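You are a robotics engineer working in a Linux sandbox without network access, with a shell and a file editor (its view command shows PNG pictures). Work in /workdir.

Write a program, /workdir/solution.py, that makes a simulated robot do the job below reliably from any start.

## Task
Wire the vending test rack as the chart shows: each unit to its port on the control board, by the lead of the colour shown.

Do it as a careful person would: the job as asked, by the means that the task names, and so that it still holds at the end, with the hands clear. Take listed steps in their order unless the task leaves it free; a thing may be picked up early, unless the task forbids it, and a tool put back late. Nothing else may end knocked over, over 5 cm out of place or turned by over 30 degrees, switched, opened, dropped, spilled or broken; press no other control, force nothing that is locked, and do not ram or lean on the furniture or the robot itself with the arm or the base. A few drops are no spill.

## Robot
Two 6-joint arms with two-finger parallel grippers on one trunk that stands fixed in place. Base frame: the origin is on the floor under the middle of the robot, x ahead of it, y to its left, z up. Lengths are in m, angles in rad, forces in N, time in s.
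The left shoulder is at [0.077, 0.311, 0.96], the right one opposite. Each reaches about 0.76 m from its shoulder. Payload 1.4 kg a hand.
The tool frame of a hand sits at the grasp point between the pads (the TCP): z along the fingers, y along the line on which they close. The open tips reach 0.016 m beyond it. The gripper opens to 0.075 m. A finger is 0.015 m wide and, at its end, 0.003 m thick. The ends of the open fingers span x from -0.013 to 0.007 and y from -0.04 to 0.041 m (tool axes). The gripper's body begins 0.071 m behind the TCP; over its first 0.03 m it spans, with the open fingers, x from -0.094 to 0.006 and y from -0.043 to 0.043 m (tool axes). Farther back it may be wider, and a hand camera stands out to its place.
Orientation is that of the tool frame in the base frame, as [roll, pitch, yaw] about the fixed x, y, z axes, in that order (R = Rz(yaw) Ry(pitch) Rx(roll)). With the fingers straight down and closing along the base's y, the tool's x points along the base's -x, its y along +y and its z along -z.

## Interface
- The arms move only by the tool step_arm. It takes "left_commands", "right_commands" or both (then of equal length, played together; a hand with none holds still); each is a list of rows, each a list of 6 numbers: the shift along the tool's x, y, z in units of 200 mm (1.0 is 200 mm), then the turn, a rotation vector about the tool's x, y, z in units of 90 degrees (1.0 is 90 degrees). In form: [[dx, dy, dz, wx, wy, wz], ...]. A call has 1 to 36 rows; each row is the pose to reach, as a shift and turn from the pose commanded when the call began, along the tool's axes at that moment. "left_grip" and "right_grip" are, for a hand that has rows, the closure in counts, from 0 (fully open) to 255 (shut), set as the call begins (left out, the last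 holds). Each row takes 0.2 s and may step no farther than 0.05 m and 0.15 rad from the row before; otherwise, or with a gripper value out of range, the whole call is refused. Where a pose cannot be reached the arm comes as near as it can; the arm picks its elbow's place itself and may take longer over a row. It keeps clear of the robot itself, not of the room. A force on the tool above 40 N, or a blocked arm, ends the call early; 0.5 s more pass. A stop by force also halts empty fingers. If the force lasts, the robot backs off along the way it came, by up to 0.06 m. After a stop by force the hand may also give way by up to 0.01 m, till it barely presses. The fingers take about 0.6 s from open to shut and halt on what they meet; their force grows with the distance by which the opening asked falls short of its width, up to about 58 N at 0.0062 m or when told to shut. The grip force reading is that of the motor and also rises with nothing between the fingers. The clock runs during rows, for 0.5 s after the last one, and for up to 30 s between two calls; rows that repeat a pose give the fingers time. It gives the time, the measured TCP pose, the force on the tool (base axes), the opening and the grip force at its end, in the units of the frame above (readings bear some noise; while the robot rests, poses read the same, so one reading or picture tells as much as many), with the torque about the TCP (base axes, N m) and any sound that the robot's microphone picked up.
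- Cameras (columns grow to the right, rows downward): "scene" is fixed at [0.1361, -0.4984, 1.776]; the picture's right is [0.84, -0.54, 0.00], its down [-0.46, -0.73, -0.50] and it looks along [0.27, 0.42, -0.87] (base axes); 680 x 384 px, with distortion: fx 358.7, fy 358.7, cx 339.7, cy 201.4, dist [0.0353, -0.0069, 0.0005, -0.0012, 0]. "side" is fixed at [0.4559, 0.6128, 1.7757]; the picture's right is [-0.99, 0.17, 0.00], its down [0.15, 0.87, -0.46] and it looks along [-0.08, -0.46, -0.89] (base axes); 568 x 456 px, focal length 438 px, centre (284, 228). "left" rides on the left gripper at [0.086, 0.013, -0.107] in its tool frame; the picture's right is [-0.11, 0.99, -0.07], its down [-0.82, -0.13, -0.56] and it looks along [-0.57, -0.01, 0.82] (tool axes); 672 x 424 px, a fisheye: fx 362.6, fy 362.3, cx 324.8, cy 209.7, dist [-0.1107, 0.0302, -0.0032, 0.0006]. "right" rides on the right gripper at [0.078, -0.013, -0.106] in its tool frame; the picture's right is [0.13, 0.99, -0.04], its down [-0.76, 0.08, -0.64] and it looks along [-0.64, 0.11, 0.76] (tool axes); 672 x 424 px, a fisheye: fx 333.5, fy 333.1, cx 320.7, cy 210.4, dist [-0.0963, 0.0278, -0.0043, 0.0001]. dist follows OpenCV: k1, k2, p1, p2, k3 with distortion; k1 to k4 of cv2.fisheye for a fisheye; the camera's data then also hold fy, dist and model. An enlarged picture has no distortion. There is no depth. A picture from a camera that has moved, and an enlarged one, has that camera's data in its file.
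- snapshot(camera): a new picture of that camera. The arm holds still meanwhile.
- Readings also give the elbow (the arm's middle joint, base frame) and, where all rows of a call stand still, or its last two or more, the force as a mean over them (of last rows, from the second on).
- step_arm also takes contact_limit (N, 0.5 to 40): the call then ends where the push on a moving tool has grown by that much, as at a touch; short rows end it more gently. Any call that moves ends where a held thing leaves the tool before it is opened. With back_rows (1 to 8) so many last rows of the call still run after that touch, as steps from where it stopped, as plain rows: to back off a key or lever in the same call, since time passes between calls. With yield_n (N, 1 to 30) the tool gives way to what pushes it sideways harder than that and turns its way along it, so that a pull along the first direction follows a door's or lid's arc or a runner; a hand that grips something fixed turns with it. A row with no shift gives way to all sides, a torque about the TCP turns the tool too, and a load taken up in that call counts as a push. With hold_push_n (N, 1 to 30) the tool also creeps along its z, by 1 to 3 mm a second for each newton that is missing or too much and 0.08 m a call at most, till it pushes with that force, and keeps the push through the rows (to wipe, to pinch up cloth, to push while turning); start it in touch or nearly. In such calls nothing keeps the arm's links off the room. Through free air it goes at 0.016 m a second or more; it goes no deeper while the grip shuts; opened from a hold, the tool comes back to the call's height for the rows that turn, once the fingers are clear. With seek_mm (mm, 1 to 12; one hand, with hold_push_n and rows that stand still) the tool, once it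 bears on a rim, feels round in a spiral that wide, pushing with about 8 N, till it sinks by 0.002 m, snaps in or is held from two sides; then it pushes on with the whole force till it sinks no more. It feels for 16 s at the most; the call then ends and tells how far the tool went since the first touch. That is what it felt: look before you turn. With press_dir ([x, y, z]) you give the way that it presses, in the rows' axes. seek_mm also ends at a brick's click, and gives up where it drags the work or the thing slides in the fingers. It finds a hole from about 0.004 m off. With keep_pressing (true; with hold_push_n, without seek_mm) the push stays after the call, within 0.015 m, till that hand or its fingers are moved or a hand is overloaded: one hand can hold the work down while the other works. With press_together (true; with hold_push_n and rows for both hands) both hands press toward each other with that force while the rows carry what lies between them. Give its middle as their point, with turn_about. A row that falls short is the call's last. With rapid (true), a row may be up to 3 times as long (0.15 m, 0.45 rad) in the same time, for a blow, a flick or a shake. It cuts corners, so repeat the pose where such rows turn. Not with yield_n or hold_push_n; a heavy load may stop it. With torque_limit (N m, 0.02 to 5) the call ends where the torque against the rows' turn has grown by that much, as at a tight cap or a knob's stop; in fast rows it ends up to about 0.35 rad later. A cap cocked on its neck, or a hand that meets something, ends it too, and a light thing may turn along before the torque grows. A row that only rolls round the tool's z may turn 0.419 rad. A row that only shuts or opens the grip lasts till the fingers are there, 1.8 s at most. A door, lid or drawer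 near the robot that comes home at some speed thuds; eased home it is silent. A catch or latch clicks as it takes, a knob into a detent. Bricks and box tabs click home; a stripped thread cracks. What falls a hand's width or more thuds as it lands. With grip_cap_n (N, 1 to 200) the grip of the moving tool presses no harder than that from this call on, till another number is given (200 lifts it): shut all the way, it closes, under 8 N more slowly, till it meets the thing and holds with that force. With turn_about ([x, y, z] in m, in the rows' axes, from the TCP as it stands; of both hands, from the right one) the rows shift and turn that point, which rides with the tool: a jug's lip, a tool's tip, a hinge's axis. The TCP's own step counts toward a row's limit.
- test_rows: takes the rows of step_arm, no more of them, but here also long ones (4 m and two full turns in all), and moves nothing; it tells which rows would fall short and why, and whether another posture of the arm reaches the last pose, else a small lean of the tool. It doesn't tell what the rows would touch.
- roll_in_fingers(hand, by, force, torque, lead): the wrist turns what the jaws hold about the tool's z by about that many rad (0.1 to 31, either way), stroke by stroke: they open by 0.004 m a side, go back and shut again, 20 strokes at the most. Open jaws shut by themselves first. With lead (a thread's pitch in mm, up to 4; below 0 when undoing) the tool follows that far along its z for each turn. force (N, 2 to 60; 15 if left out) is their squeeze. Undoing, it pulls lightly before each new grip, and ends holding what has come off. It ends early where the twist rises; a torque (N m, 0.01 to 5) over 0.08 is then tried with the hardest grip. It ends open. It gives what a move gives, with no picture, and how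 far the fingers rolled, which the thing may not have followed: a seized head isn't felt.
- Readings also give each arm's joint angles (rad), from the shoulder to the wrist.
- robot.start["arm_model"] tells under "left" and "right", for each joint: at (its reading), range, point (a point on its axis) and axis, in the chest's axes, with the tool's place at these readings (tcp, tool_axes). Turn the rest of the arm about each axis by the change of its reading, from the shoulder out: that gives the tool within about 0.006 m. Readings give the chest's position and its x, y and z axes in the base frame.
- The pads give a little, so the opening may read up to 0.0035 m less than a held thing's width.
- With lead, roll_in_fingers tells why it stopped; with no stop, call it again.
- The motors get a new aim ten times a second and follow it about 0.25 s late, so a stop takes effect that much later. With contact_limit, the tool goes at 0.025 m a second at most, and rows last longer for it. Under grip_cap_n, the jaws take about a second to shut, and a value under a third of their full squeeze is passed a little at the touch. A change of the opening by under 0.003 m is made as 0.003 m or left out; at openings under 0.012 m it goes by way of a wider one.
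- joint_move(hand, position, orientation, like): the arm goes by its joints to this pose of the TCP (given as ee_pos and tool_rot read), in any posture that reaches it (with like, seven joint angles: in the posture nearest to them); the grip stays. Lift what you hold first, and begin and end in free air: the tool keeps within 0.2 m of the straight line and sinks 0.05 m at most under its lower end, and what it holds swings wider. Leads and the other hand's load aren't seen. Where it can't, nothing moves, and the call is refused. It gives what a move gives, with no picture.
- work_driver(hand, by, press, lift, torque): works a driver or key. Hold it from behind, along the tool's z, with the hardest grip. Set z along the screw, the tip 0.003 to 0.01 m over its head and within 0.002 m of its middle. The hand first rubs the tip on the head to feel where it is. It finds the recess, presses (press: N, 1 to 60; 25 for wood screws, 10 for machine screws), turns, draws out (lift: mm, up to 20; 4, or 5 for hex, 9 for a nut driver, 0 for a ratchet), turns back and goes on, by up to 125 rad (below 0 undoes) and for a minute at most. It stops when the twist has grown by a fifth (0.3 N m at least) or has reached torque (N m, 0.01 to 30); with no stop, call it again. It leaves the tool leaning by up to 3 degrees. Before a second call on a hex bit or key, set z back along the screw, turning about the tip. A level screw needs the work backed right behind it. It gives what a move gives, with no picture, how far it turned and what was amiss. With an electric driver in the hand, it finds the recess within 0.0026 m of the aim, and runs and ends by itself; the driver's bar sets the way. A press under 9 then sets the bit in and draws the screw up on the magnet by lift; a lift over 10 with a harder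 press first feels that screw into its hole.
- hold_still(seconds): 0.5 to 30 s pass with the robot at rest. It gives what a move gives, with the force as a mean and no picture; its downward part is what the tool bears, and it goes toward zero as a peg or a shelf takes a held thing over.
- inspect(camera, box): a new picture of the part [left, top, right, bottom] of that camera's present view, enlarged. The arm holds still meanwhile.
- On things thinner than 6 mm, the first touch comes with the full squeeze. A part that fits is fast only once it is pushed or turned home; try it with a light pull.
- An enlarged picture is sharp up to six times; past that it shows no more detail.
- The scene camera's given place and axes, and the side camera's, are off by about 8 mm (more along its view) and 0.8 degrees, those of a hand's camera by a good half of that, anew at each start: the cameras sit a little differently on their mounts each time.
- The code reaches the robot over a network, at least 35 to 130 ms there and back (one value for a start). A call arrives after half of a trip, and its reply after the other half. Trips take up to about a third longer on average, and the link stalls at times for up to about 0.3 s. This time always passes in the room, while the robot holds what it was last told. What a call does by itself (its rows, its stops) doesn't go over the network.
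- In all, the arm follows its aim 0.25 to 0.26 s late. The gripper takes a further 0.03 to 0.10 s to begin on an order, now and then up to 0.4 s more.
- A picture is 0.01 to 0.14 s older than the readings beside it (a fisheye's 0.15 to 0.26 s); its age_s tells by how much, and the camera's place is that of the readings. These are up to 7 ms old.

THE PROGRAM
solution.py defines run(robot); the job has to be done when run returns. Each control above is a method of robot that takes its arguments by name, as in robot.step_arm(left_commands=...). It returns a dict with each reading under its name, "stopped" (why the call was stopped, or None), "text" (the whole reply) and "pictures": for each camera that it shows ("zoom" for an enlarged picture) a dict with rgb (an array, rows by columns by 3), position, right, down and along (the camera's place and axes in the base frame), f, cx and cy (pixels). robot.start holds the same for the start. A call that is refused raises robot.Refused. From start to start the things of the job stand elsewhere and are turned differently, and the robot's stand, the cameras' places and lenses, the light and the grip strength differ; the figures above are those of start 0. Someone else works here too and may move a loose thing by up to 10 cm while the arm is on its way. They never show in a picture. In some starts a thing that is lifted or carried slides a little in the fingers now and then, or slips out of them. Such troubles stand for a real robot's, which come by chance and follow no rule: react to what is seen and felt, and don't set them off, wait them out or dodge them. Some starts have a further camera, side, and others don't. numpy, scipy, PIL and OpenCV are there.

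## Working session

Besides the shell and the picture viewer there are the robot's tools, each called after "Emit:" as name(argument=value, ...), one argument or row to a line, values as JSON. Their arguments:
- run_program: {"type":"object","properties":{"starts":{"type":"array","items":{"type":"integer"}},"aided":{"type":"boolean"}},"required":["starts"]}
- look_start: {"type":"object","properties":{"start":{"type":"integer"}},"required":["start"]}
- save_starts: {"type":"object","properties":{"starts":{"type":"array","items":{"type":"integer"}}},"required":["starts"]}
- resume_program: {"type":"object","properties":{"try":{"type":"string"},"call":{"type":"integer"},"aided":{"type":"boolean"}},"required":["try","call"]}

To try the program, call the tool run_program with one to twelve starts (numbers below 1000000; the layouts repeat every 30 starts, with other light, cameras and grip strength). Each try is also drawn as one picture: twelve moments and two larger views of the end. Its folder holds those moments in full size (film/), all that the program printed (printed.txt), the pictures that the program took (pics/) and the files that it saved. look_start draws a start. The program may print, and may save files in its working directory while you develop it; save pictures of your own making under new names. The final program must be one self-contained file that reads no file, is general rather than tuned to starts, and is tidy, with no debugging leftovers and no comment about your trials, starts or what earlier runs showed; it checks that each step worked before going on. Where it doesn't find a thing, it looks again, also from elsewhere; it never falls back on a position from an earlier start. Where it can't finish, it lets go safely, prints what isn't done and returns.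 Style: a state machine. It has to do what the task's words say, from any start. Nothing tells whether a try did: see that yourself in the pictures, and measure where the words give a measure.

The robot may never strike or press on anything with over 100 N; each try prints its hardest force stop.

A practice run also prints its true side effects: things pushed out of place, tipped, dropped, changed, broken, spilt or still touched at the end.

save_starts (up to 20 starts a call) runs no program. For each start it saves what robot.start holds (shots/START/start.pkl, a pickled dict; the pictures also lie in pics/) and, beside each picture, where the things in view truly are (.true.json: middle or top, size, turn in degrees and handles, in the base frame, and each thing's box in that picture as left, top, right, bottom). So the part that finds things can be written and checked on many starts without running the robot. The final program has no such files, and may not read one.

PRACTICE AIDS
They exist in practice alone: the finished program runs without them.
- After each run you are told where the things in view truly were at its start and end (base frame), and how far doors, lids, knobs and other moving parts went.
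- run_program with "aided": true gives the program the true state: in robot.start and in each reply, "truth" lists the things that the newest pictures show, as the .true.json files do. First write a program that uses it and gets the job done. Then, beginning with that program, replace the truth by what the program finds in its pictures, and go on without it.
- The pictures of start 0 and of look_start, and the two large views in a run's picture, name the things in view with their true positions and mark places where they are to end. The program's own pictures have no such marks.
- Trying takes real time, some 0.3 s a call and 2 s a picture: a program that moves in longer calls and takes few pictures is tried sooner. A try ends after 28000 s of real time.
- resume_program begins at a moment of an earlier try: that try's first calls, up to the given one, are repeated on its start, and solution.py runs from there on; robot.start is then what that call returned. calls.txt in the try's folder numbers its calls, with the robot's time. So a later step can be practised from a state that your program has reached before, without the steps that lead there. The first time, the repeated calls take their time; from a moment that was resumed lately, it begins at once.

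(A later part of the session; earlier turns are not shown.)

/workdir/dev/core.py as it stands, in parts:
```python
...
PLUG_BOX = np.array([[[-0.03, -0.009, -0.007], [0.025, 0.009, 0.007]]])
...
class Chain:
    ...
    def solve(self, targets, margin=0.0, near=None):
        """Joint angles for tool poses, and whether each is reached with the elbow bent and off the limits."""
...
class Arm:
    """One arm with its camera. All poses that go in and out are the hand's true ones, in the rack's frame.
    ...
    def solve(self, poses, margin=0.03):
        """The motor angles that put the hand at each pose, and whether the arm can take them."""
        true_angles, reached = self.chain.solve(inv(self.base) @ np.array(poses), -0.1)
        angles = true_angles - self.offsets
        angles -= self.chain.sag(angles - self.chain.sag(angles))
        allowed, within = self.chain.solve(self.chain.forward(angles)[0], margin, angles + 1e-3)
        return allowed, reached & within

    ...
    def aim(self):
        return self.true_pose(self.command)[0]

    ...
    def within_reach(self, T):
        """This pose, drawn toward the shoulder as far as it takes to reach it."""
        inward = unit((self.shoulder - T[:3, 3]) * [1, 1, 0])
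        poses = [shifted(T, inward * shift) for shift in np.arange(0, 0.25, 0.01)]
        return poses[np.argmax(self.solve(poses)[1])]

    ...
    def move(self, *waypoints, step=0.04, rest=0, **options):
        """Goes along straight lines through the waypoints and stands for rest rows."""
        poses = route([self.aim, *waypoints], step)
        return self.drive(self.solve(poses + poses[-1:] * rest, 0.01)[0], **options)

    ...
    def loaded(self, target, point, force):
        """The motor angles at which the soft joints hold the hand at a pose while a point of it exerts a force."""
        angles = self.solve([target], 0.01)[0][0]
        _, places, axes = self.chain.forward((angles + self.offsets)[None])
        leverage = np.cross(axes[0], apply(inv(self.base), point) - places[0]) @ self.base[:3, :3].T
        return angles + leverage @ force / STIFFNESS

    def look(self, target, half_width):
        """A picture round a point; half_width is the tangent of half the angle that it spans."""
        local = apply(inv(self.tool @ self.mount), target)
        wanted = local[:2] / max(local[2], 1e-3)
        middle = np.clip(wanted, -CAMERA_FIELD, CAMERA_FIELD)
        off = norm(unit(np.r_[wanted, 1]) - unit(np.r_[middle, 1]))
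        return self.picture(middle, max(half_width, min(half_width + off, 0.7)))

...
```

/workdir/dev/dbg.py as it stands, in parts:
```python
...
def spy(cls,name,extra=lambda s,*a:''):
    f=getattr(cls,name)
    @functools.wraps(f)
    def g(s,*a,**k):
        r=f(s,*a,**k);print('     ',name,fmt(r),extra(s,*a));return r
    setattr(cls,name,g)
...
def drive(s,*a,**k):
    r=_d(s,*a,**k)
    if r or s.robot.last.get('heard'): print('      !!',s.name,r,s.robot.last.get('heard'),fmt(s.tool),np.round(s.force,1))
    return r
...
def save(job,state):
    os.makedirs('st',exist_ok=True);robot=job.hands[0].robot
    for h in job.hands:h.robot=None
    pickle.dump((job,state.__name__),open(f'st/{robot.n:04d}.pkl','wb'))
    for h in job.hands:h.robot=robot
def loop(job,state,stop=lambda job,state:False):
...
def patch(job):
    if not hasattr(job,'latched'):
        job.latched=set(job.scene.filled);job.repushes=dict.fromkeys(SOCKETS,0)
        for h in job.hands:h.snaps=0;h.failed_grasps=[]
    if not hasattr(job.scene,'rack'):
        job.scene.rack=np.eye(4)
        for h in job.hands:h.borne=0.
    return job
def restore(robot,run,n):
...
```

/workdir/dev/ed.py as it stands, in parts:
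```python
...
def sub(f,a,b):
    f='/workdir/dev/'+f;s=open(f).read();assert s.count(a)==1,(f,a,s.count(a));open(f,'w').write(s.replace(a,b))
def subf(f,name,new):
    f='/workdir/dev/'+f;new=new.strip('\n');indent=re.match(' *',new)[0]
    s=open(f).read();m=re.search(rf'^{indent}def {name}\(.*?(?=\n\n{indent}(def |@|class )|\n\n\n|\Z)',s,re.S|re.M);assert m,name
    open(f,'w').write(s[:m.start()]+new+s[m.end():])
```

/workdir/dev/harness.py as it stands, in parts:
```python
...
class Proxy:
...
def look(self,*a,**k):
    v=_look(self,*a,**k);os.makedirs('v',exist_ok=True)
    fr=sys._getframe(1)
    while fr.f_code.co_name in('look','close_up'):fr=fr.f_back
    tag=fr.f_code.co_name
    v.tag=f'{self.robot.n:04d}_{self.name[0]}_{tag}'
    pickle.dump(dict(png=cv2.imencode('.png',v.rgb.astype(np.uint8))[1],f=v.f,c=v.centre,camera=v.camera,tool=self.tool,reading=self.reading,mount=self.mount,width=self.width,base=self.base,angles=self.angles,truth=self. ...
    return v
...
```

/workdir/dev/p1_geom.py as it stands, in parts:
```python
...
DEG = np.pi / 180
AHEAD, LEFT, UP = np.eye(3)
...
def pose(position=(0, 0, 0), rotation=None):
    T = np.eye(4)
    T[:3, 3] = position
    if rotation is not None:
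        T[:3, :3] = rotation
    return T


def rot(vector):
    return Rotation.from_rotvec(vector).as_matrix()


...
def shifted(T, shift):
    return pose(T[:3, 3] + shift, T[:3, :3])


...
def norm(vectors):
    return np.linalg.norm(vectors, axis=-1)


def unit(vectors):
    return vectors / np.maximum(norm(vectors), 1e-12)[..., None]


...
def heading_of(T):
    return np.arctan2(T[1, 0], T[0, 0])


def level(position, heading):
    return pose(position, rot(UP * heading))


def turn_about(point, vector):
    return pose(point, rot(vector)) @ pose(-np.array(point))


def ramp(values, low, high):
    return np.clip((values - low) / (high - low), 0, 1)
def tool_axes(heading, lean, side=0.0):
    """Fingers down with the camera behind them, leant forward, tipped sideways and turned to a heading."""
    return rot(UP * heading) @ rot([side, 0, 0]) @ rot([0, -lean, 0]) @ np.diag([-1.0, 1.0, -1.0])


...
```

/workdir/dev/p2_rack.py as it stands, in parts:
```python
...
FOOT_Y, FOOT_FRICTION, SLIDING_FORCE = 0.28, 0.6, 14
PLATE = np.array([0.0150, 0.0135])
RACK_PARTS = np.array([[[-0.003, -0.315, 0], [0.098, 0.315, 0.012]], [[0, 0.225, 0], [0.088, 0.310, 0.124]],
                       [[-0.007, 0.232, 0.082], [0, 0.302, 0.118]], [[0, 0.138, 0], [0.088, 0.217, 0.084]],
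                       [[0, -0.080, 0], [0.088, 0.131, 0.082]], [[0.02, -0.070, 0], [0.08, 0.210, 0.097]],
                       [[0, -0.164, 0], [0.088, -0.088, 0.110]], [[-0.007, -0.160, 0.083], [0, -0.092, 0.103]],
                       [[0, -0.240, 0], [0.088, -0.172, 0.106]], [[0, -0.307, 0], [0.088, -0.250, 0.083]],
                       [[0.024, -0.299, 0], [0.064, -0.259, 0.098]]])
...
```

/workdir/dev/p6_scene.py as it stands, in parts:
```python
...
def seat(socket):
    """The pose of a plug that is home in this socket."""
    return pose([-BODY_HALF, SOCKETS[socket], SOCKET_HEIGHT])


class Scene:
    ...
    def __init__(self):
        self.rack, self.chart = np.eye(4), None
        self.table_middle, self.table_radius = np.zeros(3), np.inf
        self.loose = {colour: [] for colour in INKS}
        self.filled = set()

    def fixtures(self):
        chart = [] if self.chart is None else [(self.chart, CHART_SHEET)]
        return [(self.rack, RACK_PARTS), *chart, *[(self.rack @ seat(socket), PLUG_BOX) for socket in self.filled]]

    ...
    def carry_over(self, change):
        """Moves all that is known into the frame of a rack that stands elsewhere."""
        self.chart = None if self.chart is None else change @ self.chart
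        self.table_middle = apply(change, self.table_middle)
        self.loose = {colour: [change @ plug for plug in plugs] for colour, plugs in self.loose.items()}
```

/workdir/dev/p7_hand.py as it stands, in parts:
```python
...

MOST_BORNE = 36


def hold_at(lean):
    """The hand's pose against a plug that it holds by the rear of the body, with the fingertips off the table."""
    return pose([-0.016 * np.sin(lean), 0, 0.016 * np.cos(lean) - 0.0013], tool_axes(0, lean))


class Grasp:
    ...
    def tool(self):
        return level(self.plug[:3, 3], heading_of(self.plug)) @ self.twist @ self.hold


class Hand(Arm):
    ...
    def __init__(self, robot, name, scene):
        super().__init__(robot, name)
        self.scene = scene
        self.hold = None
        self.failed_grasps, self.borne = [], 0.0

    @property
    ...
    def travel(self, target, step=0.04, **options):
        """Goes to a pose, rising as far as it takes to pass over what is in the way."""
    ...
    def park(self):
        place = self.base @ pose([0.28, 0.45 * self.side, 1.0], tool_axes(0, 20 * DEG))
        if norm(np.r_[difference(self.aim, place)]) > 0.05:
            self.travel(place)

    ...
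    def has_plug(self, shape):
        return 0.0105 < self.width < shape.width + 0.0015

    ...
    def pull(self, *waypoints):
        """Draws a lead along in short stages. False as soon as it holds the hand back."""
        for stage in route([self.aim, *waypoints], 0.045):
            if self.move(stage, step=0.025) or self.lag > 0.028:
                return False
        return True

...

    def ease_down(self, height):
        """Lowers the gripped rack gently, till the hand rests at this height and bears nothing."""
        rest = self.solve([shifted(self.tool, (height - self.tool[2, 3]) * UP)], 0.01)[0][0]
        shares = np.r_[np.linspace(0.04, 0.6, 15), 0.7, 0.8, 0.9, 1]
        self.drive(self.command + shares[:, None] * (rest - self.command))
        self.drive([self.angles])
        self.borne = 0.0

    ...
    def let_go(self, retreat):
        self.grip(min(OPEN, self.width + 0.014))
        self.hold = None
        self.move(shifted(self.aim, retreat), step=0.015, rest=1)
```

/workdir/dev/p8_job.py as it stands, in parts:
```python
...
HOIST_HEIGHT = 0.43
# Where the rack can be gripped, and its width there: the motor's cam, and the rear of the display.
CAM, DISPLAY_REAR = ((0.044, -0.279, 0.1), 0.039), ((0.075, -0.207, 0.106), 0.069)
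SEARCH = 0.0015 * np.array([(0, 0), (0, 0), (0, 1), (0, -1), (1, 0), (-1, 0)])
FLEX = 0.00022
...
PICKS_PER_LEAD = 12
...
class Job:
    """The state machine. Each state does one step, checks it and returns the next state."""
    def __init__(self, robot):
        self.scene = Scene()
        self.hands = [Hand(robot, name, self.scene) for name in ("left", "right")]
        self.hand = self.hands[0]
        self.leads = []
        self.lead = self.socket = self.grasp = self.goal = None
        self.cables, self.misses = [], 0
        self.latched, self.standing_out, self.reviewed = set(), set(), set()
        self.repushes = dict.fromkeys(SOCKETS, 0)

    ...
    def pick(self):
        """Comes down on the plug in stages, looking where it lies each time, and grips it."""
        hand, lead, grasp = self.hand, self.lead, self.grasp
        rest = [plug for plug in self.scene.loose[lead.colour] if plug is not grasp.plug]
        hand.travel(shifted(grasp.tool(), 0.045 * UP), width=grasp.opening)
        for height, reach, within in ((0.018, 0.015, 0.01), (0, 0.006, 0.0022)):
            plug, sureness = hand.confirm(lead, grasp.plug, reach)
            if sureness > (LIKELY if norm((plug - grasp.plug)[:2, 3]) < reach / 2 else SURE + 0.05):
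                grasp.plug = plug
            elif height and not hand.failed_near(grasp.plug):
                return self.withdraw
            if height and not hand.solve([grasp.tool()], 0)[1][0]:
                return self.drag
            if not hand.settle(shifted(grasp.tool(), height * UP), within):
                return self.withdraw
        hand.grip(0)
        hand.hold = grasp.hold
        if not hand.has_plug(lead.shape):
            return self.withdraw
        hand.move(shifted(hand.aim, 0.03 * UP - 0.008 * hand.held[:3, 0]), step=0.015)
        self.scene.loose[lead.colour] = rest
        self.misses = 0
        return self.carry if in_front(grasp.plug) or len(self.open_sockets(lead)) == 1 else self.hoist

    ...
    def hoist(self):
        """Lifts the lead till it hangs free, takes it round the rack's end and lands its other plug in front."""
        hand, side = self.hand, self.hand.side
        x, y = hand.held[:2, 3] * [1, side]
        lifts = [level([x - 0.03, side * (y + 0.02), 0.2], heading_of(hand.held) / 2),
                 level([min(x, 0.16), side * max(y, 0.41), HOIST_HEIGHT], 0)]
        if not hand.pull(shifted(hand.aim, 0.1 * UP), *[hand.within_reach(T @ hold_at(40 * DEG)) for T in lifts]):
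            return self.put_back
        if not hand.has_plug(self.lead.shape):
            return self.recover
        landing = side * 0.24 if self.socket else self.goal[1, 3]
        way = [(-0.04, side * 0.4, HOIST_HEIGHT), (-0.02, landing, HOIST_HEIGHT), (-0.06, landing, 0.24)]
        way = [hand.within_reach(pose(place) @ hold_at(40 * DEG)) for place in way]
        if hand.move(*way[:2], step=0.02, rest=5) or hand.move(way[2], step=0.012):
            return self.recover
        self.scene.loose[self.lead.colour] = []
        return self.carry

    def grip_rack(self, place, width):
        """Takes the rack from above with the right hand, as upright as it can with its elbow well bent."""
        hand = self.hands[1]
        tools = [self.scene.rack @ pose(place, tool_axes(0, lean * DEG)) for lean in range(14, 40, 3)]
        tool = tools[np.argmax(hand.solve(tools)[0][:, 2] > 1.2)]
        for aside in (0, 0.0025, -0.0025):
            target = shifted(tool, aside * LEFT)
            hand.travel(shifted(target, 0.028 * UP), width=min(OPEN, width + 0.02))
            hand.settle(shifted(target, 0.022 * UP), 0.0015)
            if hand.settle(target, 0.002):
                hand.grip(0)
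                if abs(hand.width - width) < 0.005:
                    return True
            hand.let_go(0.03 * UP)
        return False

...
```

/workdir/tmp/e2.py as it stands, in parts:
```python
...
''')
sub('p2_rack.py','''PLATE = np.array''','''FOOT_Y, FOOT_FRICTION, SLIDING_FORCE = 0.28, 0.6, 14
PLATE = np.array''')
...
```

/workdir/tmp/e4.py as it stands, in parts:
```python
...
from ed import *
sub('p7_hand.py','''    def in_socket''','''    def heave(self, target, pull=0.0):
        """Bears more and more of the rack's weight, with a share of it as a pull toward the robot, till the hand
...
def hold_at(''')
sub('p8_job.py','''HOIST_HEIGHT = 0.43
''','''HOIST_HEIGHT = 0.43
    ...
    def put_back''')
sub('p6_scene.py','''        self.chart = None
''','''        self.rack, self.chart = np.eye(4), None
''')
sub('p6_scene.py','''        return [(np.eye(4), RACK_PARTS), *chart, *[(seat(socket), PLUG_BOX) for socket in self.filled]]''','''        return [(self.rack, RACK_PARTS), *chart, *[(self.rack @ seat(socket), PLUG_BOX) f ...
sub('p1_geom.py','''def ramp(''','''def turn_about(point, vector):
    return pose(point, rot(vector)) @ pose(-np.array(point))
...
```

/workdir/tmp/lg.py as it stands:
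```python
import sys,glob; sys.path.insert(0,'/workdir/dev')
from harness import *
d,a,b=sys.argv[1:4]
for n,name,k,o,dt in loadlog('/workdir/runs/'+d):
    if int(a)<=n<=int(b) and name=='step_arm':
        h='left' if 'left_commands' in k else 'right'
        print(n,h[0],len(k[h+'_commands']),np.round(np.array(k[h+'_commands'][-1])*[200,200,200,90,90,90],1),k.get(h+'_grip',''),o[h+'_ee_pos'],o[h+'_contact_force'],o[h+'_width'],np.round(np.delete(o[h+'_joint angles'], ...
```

Emit:
run_program(
  starts=[29,1,21],
  aided=true,
)

```text
start 29: the program ran to its end; ended at 125 s after 96 calls; force stops 0; side effects: none; picture: runs/026_start29/film.png
truly, at the start (base frame, m): yellow lead middle [0.606, 0.246, 0.746]; yellow plug middle [0.67, 0.333, 0.75], turned -55.0 degrees; yellow plug middle [0.71, 0.275, 0.75], turned -55.0 degrees; blue lead middle [0.357, 0.149, 0.746]; blue plug middle [0.436, 0.187, 0.75], turned -88.0 degrees; blue plug middle [0.439, 0.117, 0.75], turned -88.0 degrees; green lead middle [0.338, -0.13, 0.746]; green plug middle [0.414, -0.085, 0.75], turned -82.0 degrees; green plug middle [0.423, -0.154, 0.75], turned -82.0 degrees; white lead middle [0.589, -0.312, 0.746]; white plug middle [0.69, -0.245, 0.75], turned -98.0 degrees; white plug middle [0.68, -0.315, 0.75], turned -99.0 degrees; red lead middle [0.611, -0.511, 0.745]; red plug middle [0.695, -0.424, 0.75], turned -60.0 degrees; red plug middle [0.729, -0.484, 0.75], turned -60.0 degrees; vending test rack middle [0.534, 0.02, 0.806], turned -89.0 degrees
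truly, at the end (base frame, m): yellow lead middle [0.606, 0.246, 0.746]; yellow plug middle [0.67, 0.333, 0.75], turned -55.0 degrees; yellow plug middle [0.71, 0.276, 0.75], turned -55.0 degrees; blue lead middle [0.357, 0.149, 0.746]; blue plug middle [0.436, 0.187, 0.75], turned -88.0 degrees; blue plug middle [0.439, 0.117, 0.75], turned -88.0 degrees; green lead middle [0.338, -0.13, 0.746]; green plug middle [0.414, -0.085, 0.75], turned -82.0 degrees; green plug middle [0.423, -0.154, 0.75], turned -82.0 degrees; white lead middle [0.589, -0.312, 0.746]; white plug middle [0.69, -0.245, 0.75], turned -98.0 degrees; white plug middle [0.68, -0.315, 0.75], turned -99.0 degrees; red lead middle [0.611, -0.511, 0.745]; red plug middle [0.695, -0.424, 0.75], turned -60.0 degrees; red plug middle [0.729, -0.484, 0.75], turned -60.0 degrees; vending test rack middle [0.531, 0.02, 0.806], turned -90.0 degrees

start 1: the program ran to its end; ended at 120 s after 90 calls; force stops 0; side effects: none; picture: runs/026_start1/film.png
truly, at the start (base frame, m): yellow lead middle [0.605, 0.386, 0.741]; yellow plug middle [0.684, 0.422, 0.745], turned -64.0 degrees; yellow plug middle [0.714, 0.359, 0.745], turned -64.0 degrees; blue lead middle [0.413, 0.141, 0.741]; blue plug middle [0.488, 0.188, 0.745], turned -82.0 degrees; blue plug middle [0.498, 0.118, 0.745], turned -82.0 degrees; green lead middle [0.427, -0.077, 0.741]; green plug middle [0.505, -0.036, 0.745], turned -85.0 degrees; green plug middle [0.511, -0.105, 0.745], turned -85.0 degrees; white lead middle [0.681, -0.253, 0.741]; white plug middle [0.785, -0.208, 0.745], turned -85.0 degrees; white plug middle [0.791, -0.278, 0.745], turned -85.0 degrees; red lead middle [0.76, -0.512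, 0.731]; red plug middle [0.835, -0.422, 0.745], turned -55.0 degrees; red plug middle [0.876, -0.479, 0.745], turned -55.0 degrees
truly, at the end (base frame, m): yellow lead middle [0.605, 0.386, 0.741]; yellow plug middle [0.684, 0.422, 0.745], turned -64.0 degrees; yellow plug middle [0.714, 0.359, 0.745], turned -64.0 degrees; blue lead middle [0.413, 0.141, 0.741]; blue plug middle [0.488, 0.188, 0.745], turned -82.0 degrees; blue plug middle [0.498, 0.118, 0.745], turned -82.0 degrees; green lead middle [0.427, -0.077, 0.741]; green plug middle [0.505, -0.036, 0.745], turned -85.0 degrees; green plug middle [0.511, -0.105, 0.745], turned -85.0 degrees; white lead middle [0.681, -0.253, 0.741]; white plug middle [0.785, -0.208, 0.746], turned -85.0 degrees; white plug middle [0.791, -0.278, 0.746], turned -85.0 degrees; red lead middle [0.76, -0.512, 0.731]; red plug middle [0.835, -0.422, 0.745], turned -55.0 degrees; red plug middle [0.876, -0.479, 0.745], turned -55.0 degrees; vending test rack middle [0.609, 0.047, 0.801], turned -89.0 degrees

start 21: the program ran to its end; ended at 118 s after 95 calls; force stops 1, the hardest at 40 N; side effects: none; picture: runs/026_start21/film.png
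truly, at the start (base frame, m): yellow lead middle [0.577, 0.395, 0.737]; yellow plug middle [0.678, 0.434, 0.741], turned -88.0 degrees; yellow plug middle [0.68, 0.364, 0.741], turned -88.0 degrees; blue lead middle [0.373, 0.077, 0.737]; blue plug middle [0.457, 0.106, 0.741], turned -95.0 degrees; blue plug middle [0.451, 0.036, 0.741], turned -94.0 degrees; green lead middle [0.379, -0.048, 0.737]; green plug middle [0.463, -0.019, 0.741], turned -94.0 degrees; green plug middle [0.457, -0.089, 0.741], turned -94.0 degrees; white lead middle [0.623, -0.291, 0.737]; white plug middle [0.736, -0.253, 0.741], turned -103.0 degrees; white plug middle [0.72, -0.322, 0.741], turned -103.0 degrees; red lead middle [0.645, -0.505, 0.728]; red plug middle [0.706, -0.402, 0.741], turned -47.0 degrees; red plug middle [0.754, -0.453, 0.741], turned -47.0 degrees; vending test rack middle [0.566, 0.047, 0.797], turned -84.0 degrees
truly, at the end (base frame, m): yellow lead middle [0.577, 0.395, 0.737]; yellow plug middle [0.678, 0.434, 0.741], turned -88.0 degrees; yellow plug middle [0.68, 0.364, 0.741], turned -88.0 degrees; blue lead middle [0.373, 0.077, 0.737]; blue plug middle [0.457, 0.106, 0.741], turned -95.0 degrees; blue plug middle [0.451, 0.036, 0.741], turned -94.0 degrees; green lead middle [0.379, -0.048, 0.737]; green plug middle [0.463, -0.019, 0.741], turned -94.0 degrees; green plug middle [0.457, -0.089, 0.741], turned -94.0 degrees; white lead middle [0.623, -0.291, 0.737]; white plug middle [0.736, -0.253, 0.741], turned -103.0 degrees; white plug middle [0.72, -0.322, 0.741], turned -103.0 degrees; red lead middle [0.645, -0.505, 0.728]; red plug middle [0.706, -0.402, 0.741], turned -47.0 degrees; red plug middle [0.754, -0.453, 0.741], turned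 -47.0 degrees; vending test rack middle [0.566, 0.047, 0.797], turned -85.0 degrees
```

```bash
cd /workdir && for s in 29 1 21; do echo == $s; sed -n '/^END/,$p' runs/026_start$s/out.txt | grep -v "d 0.0\|d 14\|d 15\|d 17\|END\|sight_rack" | sed 's/  */ /g; s/array//' | cut -c1-170; done
```

```text
== 29
grip True [ 75.6 -208.1 104.5] rpy[179.5 22.8 179.7] 0.07 ('[-0.1 -0. 0.1] rpy[0. 0.2 0. ]', 'feet lr,rf,rr', ([-0.1, 0. , -0.2]))
heave True [ 66.9 -207.6 115. ] rpy[179.5 32.4 179.4] 0.07 ('[-0.2 0. -0.3] rpy[-0. -4.8 -0. ]', 'feet lr,rf,rr', ([6.2, 1.2, 6.3]))
down [ 69.1 -208.9 141. ] rpy[179.5 32.5 179.5] 0.0749 ('[-1.5 0.2 0.1] rpy[-0. 0. -0.6]', 'feet lr,rf,rr', ([0. , 0.1, 0.1]))
grip True [ 43.9 -279.1 99.8] rpy[-179.9 14.2 -180. ] 0.0396 ('[-1.5 0.1 0.1] rpy[-0. 0. -0.6]', 'feet lr,rf,rr', ([-0. , 0.1, 0. ]))
 !! right stopped in row 2 (right hand): the held thing left the tool; the commanded pose is now the measured one None [ 75.1 -276.9 179.6] rpy[179.3 24.5 179.6] [-0.8 0.
heave False [ 75.1 -276.9 179.6] rpy[179.3 24.5 179.6] 0.0 ('[-3.2 0.1 0.2] rpy[-0. 0.1 -1. ]', 'feet lr,rf,rr', ([-0.1, 0.4, 0.4]))
down [ 75.6 -277.5 137.6] rpy[179.2 24.4 179.6] 0.0139 ('[-3.2 0.2 0.2] rpy[-0. 0.1 -1. ]', 'feet lr,rf,rr', ([-0.1, 0.4, 0.3]))
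== 1
grip False [ 40.3 -216.7 120.1] rpy[178.1 21.7 179.5] 0.0749 ('[-0. -0.1 0. ] rpy[ 0. -0. -0.]', 'feet lr,rf,rr', ([0.1, 0. , 0.1]))
grip True [ 46. -278.5 102.3] rpy[-179.5 35.7 -179.5] 0.0358 ('[ 0. -0.1 0. ] rpy[ 0. -0. -0.]', 'feet lr,rf,rr', ([0.1, 0. , 0.1]))
 d 18.5 [ 41.8 -278.4 111.2] lag 0.158 [ 13. 1. -22.] 0.0358
 d 20.0 [ 42. -279.9 111.8] lag 0.170 [ 14. 2. -25.] 0.0358
 d 21.5 [ 42.4 -279.2 112.2] lag 0.182 [ -3. -0. -24.] 0.0358
 d 23.0 [ 43.8 -279. 114. ] lag 0.192 [ -2. 1. -25.] 0.0358
 d 24.5 [ 45.5 -279.1 116.3] lag 0.201 [ 2. 0. -25.] 0.0358
 !! right stopped in row 2 (right hand): the arm was blocked; the commanded pose is now the measured one None [ 38.1 -279.2 104. ] rpy[-179.8 32.7 179.7] [-8.9 -0.1 -4.4]
 d 26.0 [ 38.1 -279.2 104. ] lag 0.000 [-9. -0. -4.] 0.0358
heave False [ 38.1 -279.2 104. ] rpy[-179.8 32.7 179.7] 0.0358 ('[-4.4 0.2 0.2] rpy[-0. -0.4 -0.9]', 'feet lr,rf,rr', ([0.6, 0.4, 0.9]))
down [ 45.9 -279.6 152.8] rpy[-179.6 35.3 179.9] 0.0499 ('[-4.7 0.3 0.1] rpy[-0. -0. -0.9]', 'feet lr,rf,rr', ([0. , 0.2, 0.2]))
== 21
grip False [ 48.6 -212.2 126. ] rpy[178.3 21.2 179.8] 0.0751 ('[-0.2 -0.1 0.5] rpy[-0. 0.1 -0. ]', 'feet lr,rf,rr', ([0.3, 0.5, 0.5]))
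grip True [ 44.1 -277.9 98.5] rpy[179.8 32.2 179.9] 0.0392 ('[-0.2 -0.1 0.4] rpy[-0. 0. -0.]', 'feet lr,rf,rr', ([0.3, 0.5, 0.5]))
 d 18.5 [ 45.8 -277.2 102.8] lag 0.149 [ -5. -0. -29.] 0.0392
 d 20.0 [ 46. -276.7 103.9] lag 0.160 [ -0. -0. -27.] 0.0392
 d 21.5 [ 46.2 -276.9 104.1] lag 0.171 [ 3. 1. -28.] 0.0392
 d 23.0 [ 46.4 -276.7 105.1] lag 0.181 [ 6. 0. -27.] 0.0392
 d 24.5 [ 46.7 -277.6 105.3] lag 0.192 [ 3. -0. -28.] 0.0392
 d 26.0 [ 46.9 -276.7 105.5] lag 0.204 [ 7. 0. -29.] 0.0392
 !! right stopped in row 2 (right hand): the force on the tool passed its limit at 40 N (the readings are from after the stop); the commanded pose is now the measured one
 d 27.5 [ 43.2 -278.1 101.4] lag 0.000 [-4. 0. -4.] 0.0392
heave False [ 43.2 -278.1 101.4] rpy[-180. 31. -179.7] 0.0392 ('[-0.8 0.2 0.5] rpy[-0.1 -0.2 -0.1]', 'feet lr,rf,rr', ([0.4, 1. , 1.2]))
down [ 44. -278.1 142.1] rpy[179.9 32.3 179.9] 0.0533 ('[-0.7 0.3 0.6] rpy[-0. 0. -0.1]', 'feet lr,rf,rr', ([0.4, 0.8, 0.8]))
```

```bash
cd /workdir && for s in 29 21; do echo == $s; sed -n '/^END/,$p' runs/026_start$s/out.txt | grep "  d \|^grip" | sed 's/  */ /g; s/array//' | cut -c1-70 | head -$([ $s = 29 ] && echo 26 || echo 13); done; python tmp/lg.py 026_start21 75 88 | cut -c1-160
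```

```text
== 29
 d 0.0 [ -8.2 -204.6 141.8] lag 0.005 [-2. -1. 0.] 0.0749
 d 0.0 [ 77.2 -206.1 134.8] lag 0.003 [-4. -1. -1.] 0.0749
 d 0.0 [ 75.9 -206.6 130.8] lag 0.005 [ 0. 0. -0.] 0.0749
 d 0.0 [ 73. -207.6 125. ] lag 0.002 [3. 1. 0.] 0.0749
 d 0.0 [ 74.8 -207.4 128.6] lag 0.002 [-3. -0. -0.] 0.0749
 d 0.0 [ 77.9 -206.4 123.9] lag 0.020 [ 0. -0. 7.] 0.0749
 d 0.0 [ 77.9 -206.5 123.8] lag 0.020 [ 0. -1. 7.] 0.0749
 d 0.0 [ 75.3 -207.4 134.1] lag 0.001 [-3. -1. -1.] 0.0749
 d 0.0 [ 75.5 -205.9 133.8] lag 0.001 [-3. -1. 0.] 0.0749
 d 0.0 [ 75.1 -204.8 130.7] lag 0.003 [-2. -2. 0.] 0.0749
 d 0.0 [ 75.4 -204.6 130.6] lag 0.005 [ 0. -1. 1.] 0.0749
 d 0.0 [ 74.8 -204.6 127.5] lag 0.005 [1. 0. 1.] 0.0749
 d 0.0 [ 77.6 -203.4 124.1] lag 0.023 [ 1. -0. 8.] 0.0749
 d 0.0 [ 77.6 -203.4 124. ] lag 0.023 [0. 0. 8.] 0.0749
 d 0.0 [ 74. -204.4 133.4] lag 0.003 [-1. -0. -0.] 0.0749
 d 0.0 [ 72.6 -208.3 131.2] lag 0.004 [8. 2. 1.] 0.0749
 d 0.0 [ 76.7 -210.2 132. ] lag 0.001 [-0. 1. 0.] 0.0749
 d 0.0 [ 75.9 -209.3 129.6] lag 0.003 [1. 0. 1.] 0.0749
 d 0.0 [ 74.4 -209.9 126.2] lag 0.001 [-0. 1. -0.] 0.0749
 d 0.0 [ 75.9 -209.5 111.3] lag 0.006 [-0. -1. 1.] 0.0749
 d 0.0 [ 76.4 -209.5 108. ] lag 0.009 [ 1. -1. 3.] 0.0749
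 d 0.0 [ 76. -210.3 104.6] lag 0.007 [-3. -1. 1.] 0.0749
 d 0.0 [ 75.6 -208.1 104.5] lag 0.007 [-2. -1. 1.] 0.07
grip True [ 75.6 -208.1 104.5] rpy[179.5 22.8 179.7] 0.07 ('[-0.1 -0. 
 d 14.0 [ 66.8 -207.6 114.4] lag 0.073 [ 9. 3. -15.] 0.07
 d 15.5 [ 66.6 -207.8 114.3] lag 0.081 [ 2. 1. -18.] 0.07
== 21
 d 0.0 [ -11.8 -201.9 138.8] lag 0.003 [-3. -1. -1.] 0.0751
 d 0.0 [ 44.9 -207.5 127. ] lag 0.004 [ 7. 0. -1.] 0.0751
 d 0.0 [ 46.3 -210.8 126.1] lag 0.008 [-3. 0. 2.] 0.0751
 d 0.0 [ 46.7 -210.8 125.8] lag 0.012 [-2. 0. 1.] 0.0751
 d 0.0 [ 46.7 -210.3 125.6] lag 0.013 [-4. -0. 2.] 0.0751
 d 0.0 [ 48.7 -209.8 124.7] lag 0.032 [-4. -1. 8.] 0.0747
 d 0.0 [ 48.7 -209.8 124.7] lag 0.032 [-4. -1. 8.] 0.0747
 d 0.0 [ 50.1 -210.5 126.4] lag 0.007 [ 4. -0. 2.] 0.0751
 d 0.0 [ 45.1 -207.2 127.8] lag 0.003 [-7. -1. -0.] 0.0751
 d 0.0 [ 46.6 -207.8 126. ] lag 0.008 [ 1. -0. 4.] 0.0751
 d 0.0 [ 46.9 -208.1 125.6] lag 0.012 [-4. 0. 3.] 0.0751
 d 0.0 [ 47. -208.2 125.5] lag 0.013 [1. 0. 4.] 0.0751
 d 0.0 [ 47.8 -207. 124.4] lag 0.032 [-5. -1. 8.] 0.0751
75 r 3 [10.6  0.2 19.  -0.1  0.1  0.1]  [0.5923, -0.2368, 0.8303] [0.4, -0.2, 1.7] 0.0588 [ 0.11  0.86  1.22  0.57  1.55 -0.02]  
76 r 2 [ 3.1  0.3  2.4  0.1 -0.2  0.1]  [0.59, -0.2368, 0.8246] [0.3, 0.2, 0.3] 0.0588 [ 0.11  0.86  1.25  0.55  1.55 -0.02]  
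77 r 2 [-1.5  0.  -1.6 -0.  -0.2  0.1]  [0.5902, -0.2371, 0.8246] [-0.5, 0.4, -0.1] 0.0588 [ 0.11  0.86  1.25  0.55  1.55 -0.02]  
78 r 3 [0. 0. 0. 0. 0. 0.] 255 [0.5906, -0.2356, 0.8252] [2.3, 0.0, 1.1] 0.0392 [ 0.11  0.86  1.25  0.54  1.54 -0.01]  
80 r 4 [-95.9   2.9 -71.2   0.1 -16.4  -0.4]  [0.5911, -0.2359, 0.8276] [-8.7, -0.3, -20.9] 0.0392 [ 0.11  0.86  1.24  0.55  1.54 -0.01]  
81 r 2 [-10.2  -0.   -4.1   0.   -1.7  -0. ]  [0.5914, -0.2354, 0.8285] [-0.3, 1.3, -23.5] 0.0392 [ 0.11  0.86  1.24  0.55  1.54 -0.01]  
82 r 2 [-10.3  -0.   -4.1   0.   -1.7  -0. ]  [0.5919, -0.2364, 0.8293] [17.5, 2.9, -26.7] 0.0392 [ 0.11  0.85  1.25  0.55  1.54 -0.01]  
83 r 2 [-10.4  -0.   -4.1   0.   -1.7  -0. ]  [0.5922, -0.2348, 0.8296] [-5.1, -0.4, -29.2] 0.0392 [ 0.12  0.86  1.23  0.56  1.54 -0.01]  
84 r 2 [-10.5  -0.   -4.    0.   -1.7  -0. ]  [0.5923, -0.2343, 0.8308] [-0.4, -0.4, -26.8] 0.0392 [ 0.12  0.86  1.22  0.58  1.54 -0.01]  
85 r 2 [-10.5  -0.   -4.    0.   -1.7  -0. ]  [0.5925, -0.2345, 0.831] [2.6, 0.8, -27.9] 0.0392 [ 0.12  0.86  1.22  0.57  1.54 -0.01]  
86 r 2 [-10.6  -0.   -3.9   0.   -1.7  -0. ]  [0.5927, -0.2343, 0.8319] [5.8, 0.6, -27.4] 0.0392 [ 0.12  0.86  1.22  0.57  1.55 -0.01]  
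87 r 2 [-10.7  -0.   -3.9   0.   -1.7  -0. ]  [0.5931, -0.2351, 0.8321] [3.2, -0.1, -28.5] 0.0392 [ 0.11  0.86  1.22  0.58  1.54 -0.01]  
88 r 2 [-10.8  -0.   -3.8   0.   -1.7  -0. ]  [0.5933, -0.2343, 0.8323] [6.8, 1.0, -29.1] 0.0392 [ 0.12  0.86  1.22  0.57  1.55 -0.01]  
```

```bash
cd /workdir
cat > tmp/e5.py <<'E'
import sys; sys.path.insert(0,'/workdir/dev')
from ed import *
subf('p7_hand.py','heave','''
    def tip_rack(self):
        """Hooks the shut fingers behind the rack's top and draws it forward till its rear feet are off the table."""
        leans = np.arange(14, 45, 3) * DEG
        hooks = [pose(TOP_EDGES[self.name], tool_axes(0, lean)) @ pose([-0.006, 0, 0.01]) for lean in leans]
        reached = self.solve([shifted(hook, 0.012 * AHEAD) for hook in hooks], 0.15)[1]
        self.hook = hooks[np.argmax(reached) if reached.any() else -1]
        self.travel(shifted(self.hook, [0.012, 0, 0.04]), width=0.012)
        self.move(shifted(self.hook, 0.012 * AHEAD), shifted(self.hook, -0.006 * AHEAD), step=0.012, rest=1)
        self.hook = shifted(self.hook, (self.tool - self.hook)[0, 3] * AHEAD)
        way = -AHEAD - UP * max(0, np.tan(np.arcsin(self.hook[0, 2]) - 22 * DEG))
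        force, drawn = 7.0, 0.0
        while force <= 18 and drawn < 0.017:
            target = shifted(self.hook, [-drawn - 0.002, 0, 0.5 * drawn])
            if self.drive([self.loaded(target, target[:3, 3], force * way)] * 2):
                break
            before, drawn = drawn, (self.hook - self.tool)[0, 3]
            force += drawn - before < 0.0025
''')
subf('p7_hand.py','ease_down','''
    def lower_rack(self):
        self.drive(np.linspace(self.command, self.solve([shifted(self.hook, 0.012 * AHEAD)], 0.01)[0][0], 18))
        self.move(shifted(self.aim, 0.06 * UP), step=0.02)
        self.hook = None

    def tug(self):
        """Pulls a caught lead away from the rack's corner, with care. True once it gives."""
        rotation, force = self.aim[:3, :3], 5.0
        for _ in range(24):
            place = self.tool[:3, 3]
            way = unit(place - [0.08, 0.3 * self.side, 0])
            stopped = self.drive([self.loaded(pose(place + 0.002 * way, rotation), place, force * way)] * 3)
            gained = (self.tool[:3, 3] - place) @ way
            force += 1.5 * (gained < 0.006)
            if stopped or force > 14 or self.lag < 0.015:
                break
        free = not stopped and self.lag < 0.015
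        self.move(pose(self.tool[:3, 3], rotation))
        return free
''')
sub('p7_hand.py','''        self.hold = None
        self.failed_grasps, self.borne = [], 0.0
''','''        self.hold = self.hook = None
        self.failed_grasps = []
''')
sub('p7_hand.py','''MOST_BORNE = 36


''','')
sub('p2_rack.py','''PLATE = np.array''','''TOP_EDGES = {"left": (0.088, 0.245, 0.124), "right": (0.088, -0.145, 0.110)}
PLATE = np.array''')
sub('p8_job.py','''# Where the rack can be gripped, and its width there: the motor's cam, and the rear of the display.
CAM, DISPLAY_REAR = ((0.044, -0.279, 0.1), 0.039), ((0.075, -0.207, 0.106), 0.069)
''','')
subf('p8_job.py','grip_rack','''
    def free(self):
        """The cable is caught under the rack: the other hand tips the rack while this one draws the lead out."""
        hand, helper = self.hand, self.hands[self.hand.side > 0]
        slack = shifted(self.grasp.tool(), [-0.01, 0, 0.04])
        hand.move(slack, step=0.02)
        self.freeings += 1
        if self.freeings % 2:
            helper.tip_rack()
        aside = pose([np.clip(slack[0, 3], 0.12, 0.2), 0.46 * hand.side, 0.05], slack[:3, :3])
        above = level([0.13, 0.42 * hand.side, HOIST_HEIGHT], 0) @ hold_at(40 * DEG)
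        hand.pull(hand.within_reach(aside))
        hand.move(pose(hand.tool[:3, 3], hand.aim[:3, :3]))
        length = norm(hand.tool[:3, 3] - [0.1, 0.3 * hand.side, 0])
        free = hand.pull(pose([0.13, (0.3 + 0.5 * length) * hand.side, max(0.8 * length, 0.06)], slack[:3, :3]), above)
        free = free or hand.tug() and hand.pull(above)
        if helper.hook is not None:
            helper.lower_rack()
            helper.park()
        return self.hoist if free else self.free if self.freeings < 3 else self.put_back
''')
sub('p8_job.py','''        self.cables, self.misses = [], 0
''','''        self.cables, self.misses, self.freeings = [], 0, 0
''')
sub('p8_job.py','''        self.misses = 0
        return self.carry if''','''        self.misses = self.freeings = 0
        return self.carry if''')
sub('p8_job.py','''        lifts = [level([x - 0.03, side * (y + 0.02), 0.2], heading_of(hand.held) / 2),
                 level([min(x, 0.16), side * max(y, 0.41), HOIST_HEIGHT], 0)]
        if not hand.pull(shifted(hand.aim, 0.1 * UP), *[hand.within_reach(T @ hold_at(40 * DEG)) for T in lifts]):
            return self.put_back
        if not hand.has_plug(self.lead.shape):
''','''        lifts = [level([x - 0.03, side * (y + 0.02), 0.2], heading_of(hand.held) / 2),
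                 level([min(x, 0.16), side * max(y, 0.41), HOIST_HEIGHT], 0)]
        hangs = hand.pull(shifted(hand.aim, 0.1 * UP), *[hand.within_reach(T @ hold_at(40 * DEG)) for T in lifts])
        return self.land if hangs else self.free

    def land(self):
        """Takes the hanging lead round the rack's end and lands its other plug in front."""
        hand, side = self.hand, self.hand.side
        if not hand.has_plug(self.lead.shape):
''')
sub('p8_job.py','''"""Lifts the lead till it hangs free, takes it round the rack's end and lands its other plug in front."""''','''"""Lifts the lead till it hangs free."""''')
sub('p8_job.py','return self.hoist if free','return self.land if free')
sub('p6_scene.py','''        self.rack, self.chart = np.eye(4), None
''','''        self.chart = None
''')
sub('p6_scene.py','''        return [(self.rack, RACK_PARTS), *chart, *[(self.rack @ seat(socket), PLUG_BOX) for socket in self.filled]]''','''        return [(np.eye(4), RACK_PARTS), *chart, *[(seat(socket), PLUG_BOX) for socket in self.filled]]''')
sub('p1_geom.py','''def turn_about(point, vector):
    return pose(point, rot(vector)) @ pose(-np.array(point))


''','')
sub('dbg.py','''    if not hasattr(job.scene,'rack'):
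        job.scene.rack=np.eye(4)
        for h in job.hands:h.borne=0.
''','''    for h in job.hands:h.__dict__.setdefault('hook',None)
''')
sub('dbg.py','''    return r
Arm.drive''','''    fr=sys._getframe(1)
    if fr.f_code.co_name in('tip_rack','tug'):print('      ',fr.f_code.co_name,fr.f_locals['force'],np.round(s.tool[:3,3]*1e3,1),'lag %.3f'%s.lag,np.round(s.force),s.width)
    return r
spy(Hand,'pull',lambda s,*a:np.round(s.tool[:3,3]*1e3));spy(Arm,'settle',lambda s,T,w:np.round((s.tool-T)[:3,3]*1e3,1))
Arm.drive''')
E
python tmp/e5.py; sh dev/build.sh; cat > dev/exp9.py <<'E'
from dbg import *
import dbg
def rk(robot): r=robot.rack; return r and (r['centre'],r['yaw'],r.get('tilt'))
def after(name):
    f=getattr(Hand,name)
    def g(s):
        r=f(s);o=s.robot.snapshot(camera='scene');s.look([.05,s.tool[1,3],.1],.9);print('   RACK after',name,r,rk(s.robot));return r
    setattr(Hand,name,g)
for n in('tip_rack','lower_rack','tug'):after(n)
def run(robot):
    sys.stdout=open('out.txt','w',1)
    job=Job(Proxy(robot));loop(job,job.calibrate,lambda j,s:s.__name__=='choose_lead');print('   RACK',rk(job.hand.robot))
    for lead in job.leads:lead.picks=99
    for lead in job.leads[2:4]:
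        lead.picks=PICKS_PER_LEAD-4;last=[]
        loop(job,job.choose_lead,lambda j,s:last.append(s.__name__) or s.__name__ in('land','finish','carry'))
        if last[-1]=='land':
            print('FREE',lead.colour);h=job.hand;h.look([.12,h.side*.4,0],.8)
            h.move(h.within_reach(level([.14,h.side*.42,.012],0)@hold_at(35*DEG)),step=.025);h.let_go(.05*UP)
        lead.picks=99
    save(job,job.choose_lead)
E
echo "import sys; sys.path.insert(0,'/workdir/dev')
from exp9 import run" > solution.py
```

```text
(no output)
```

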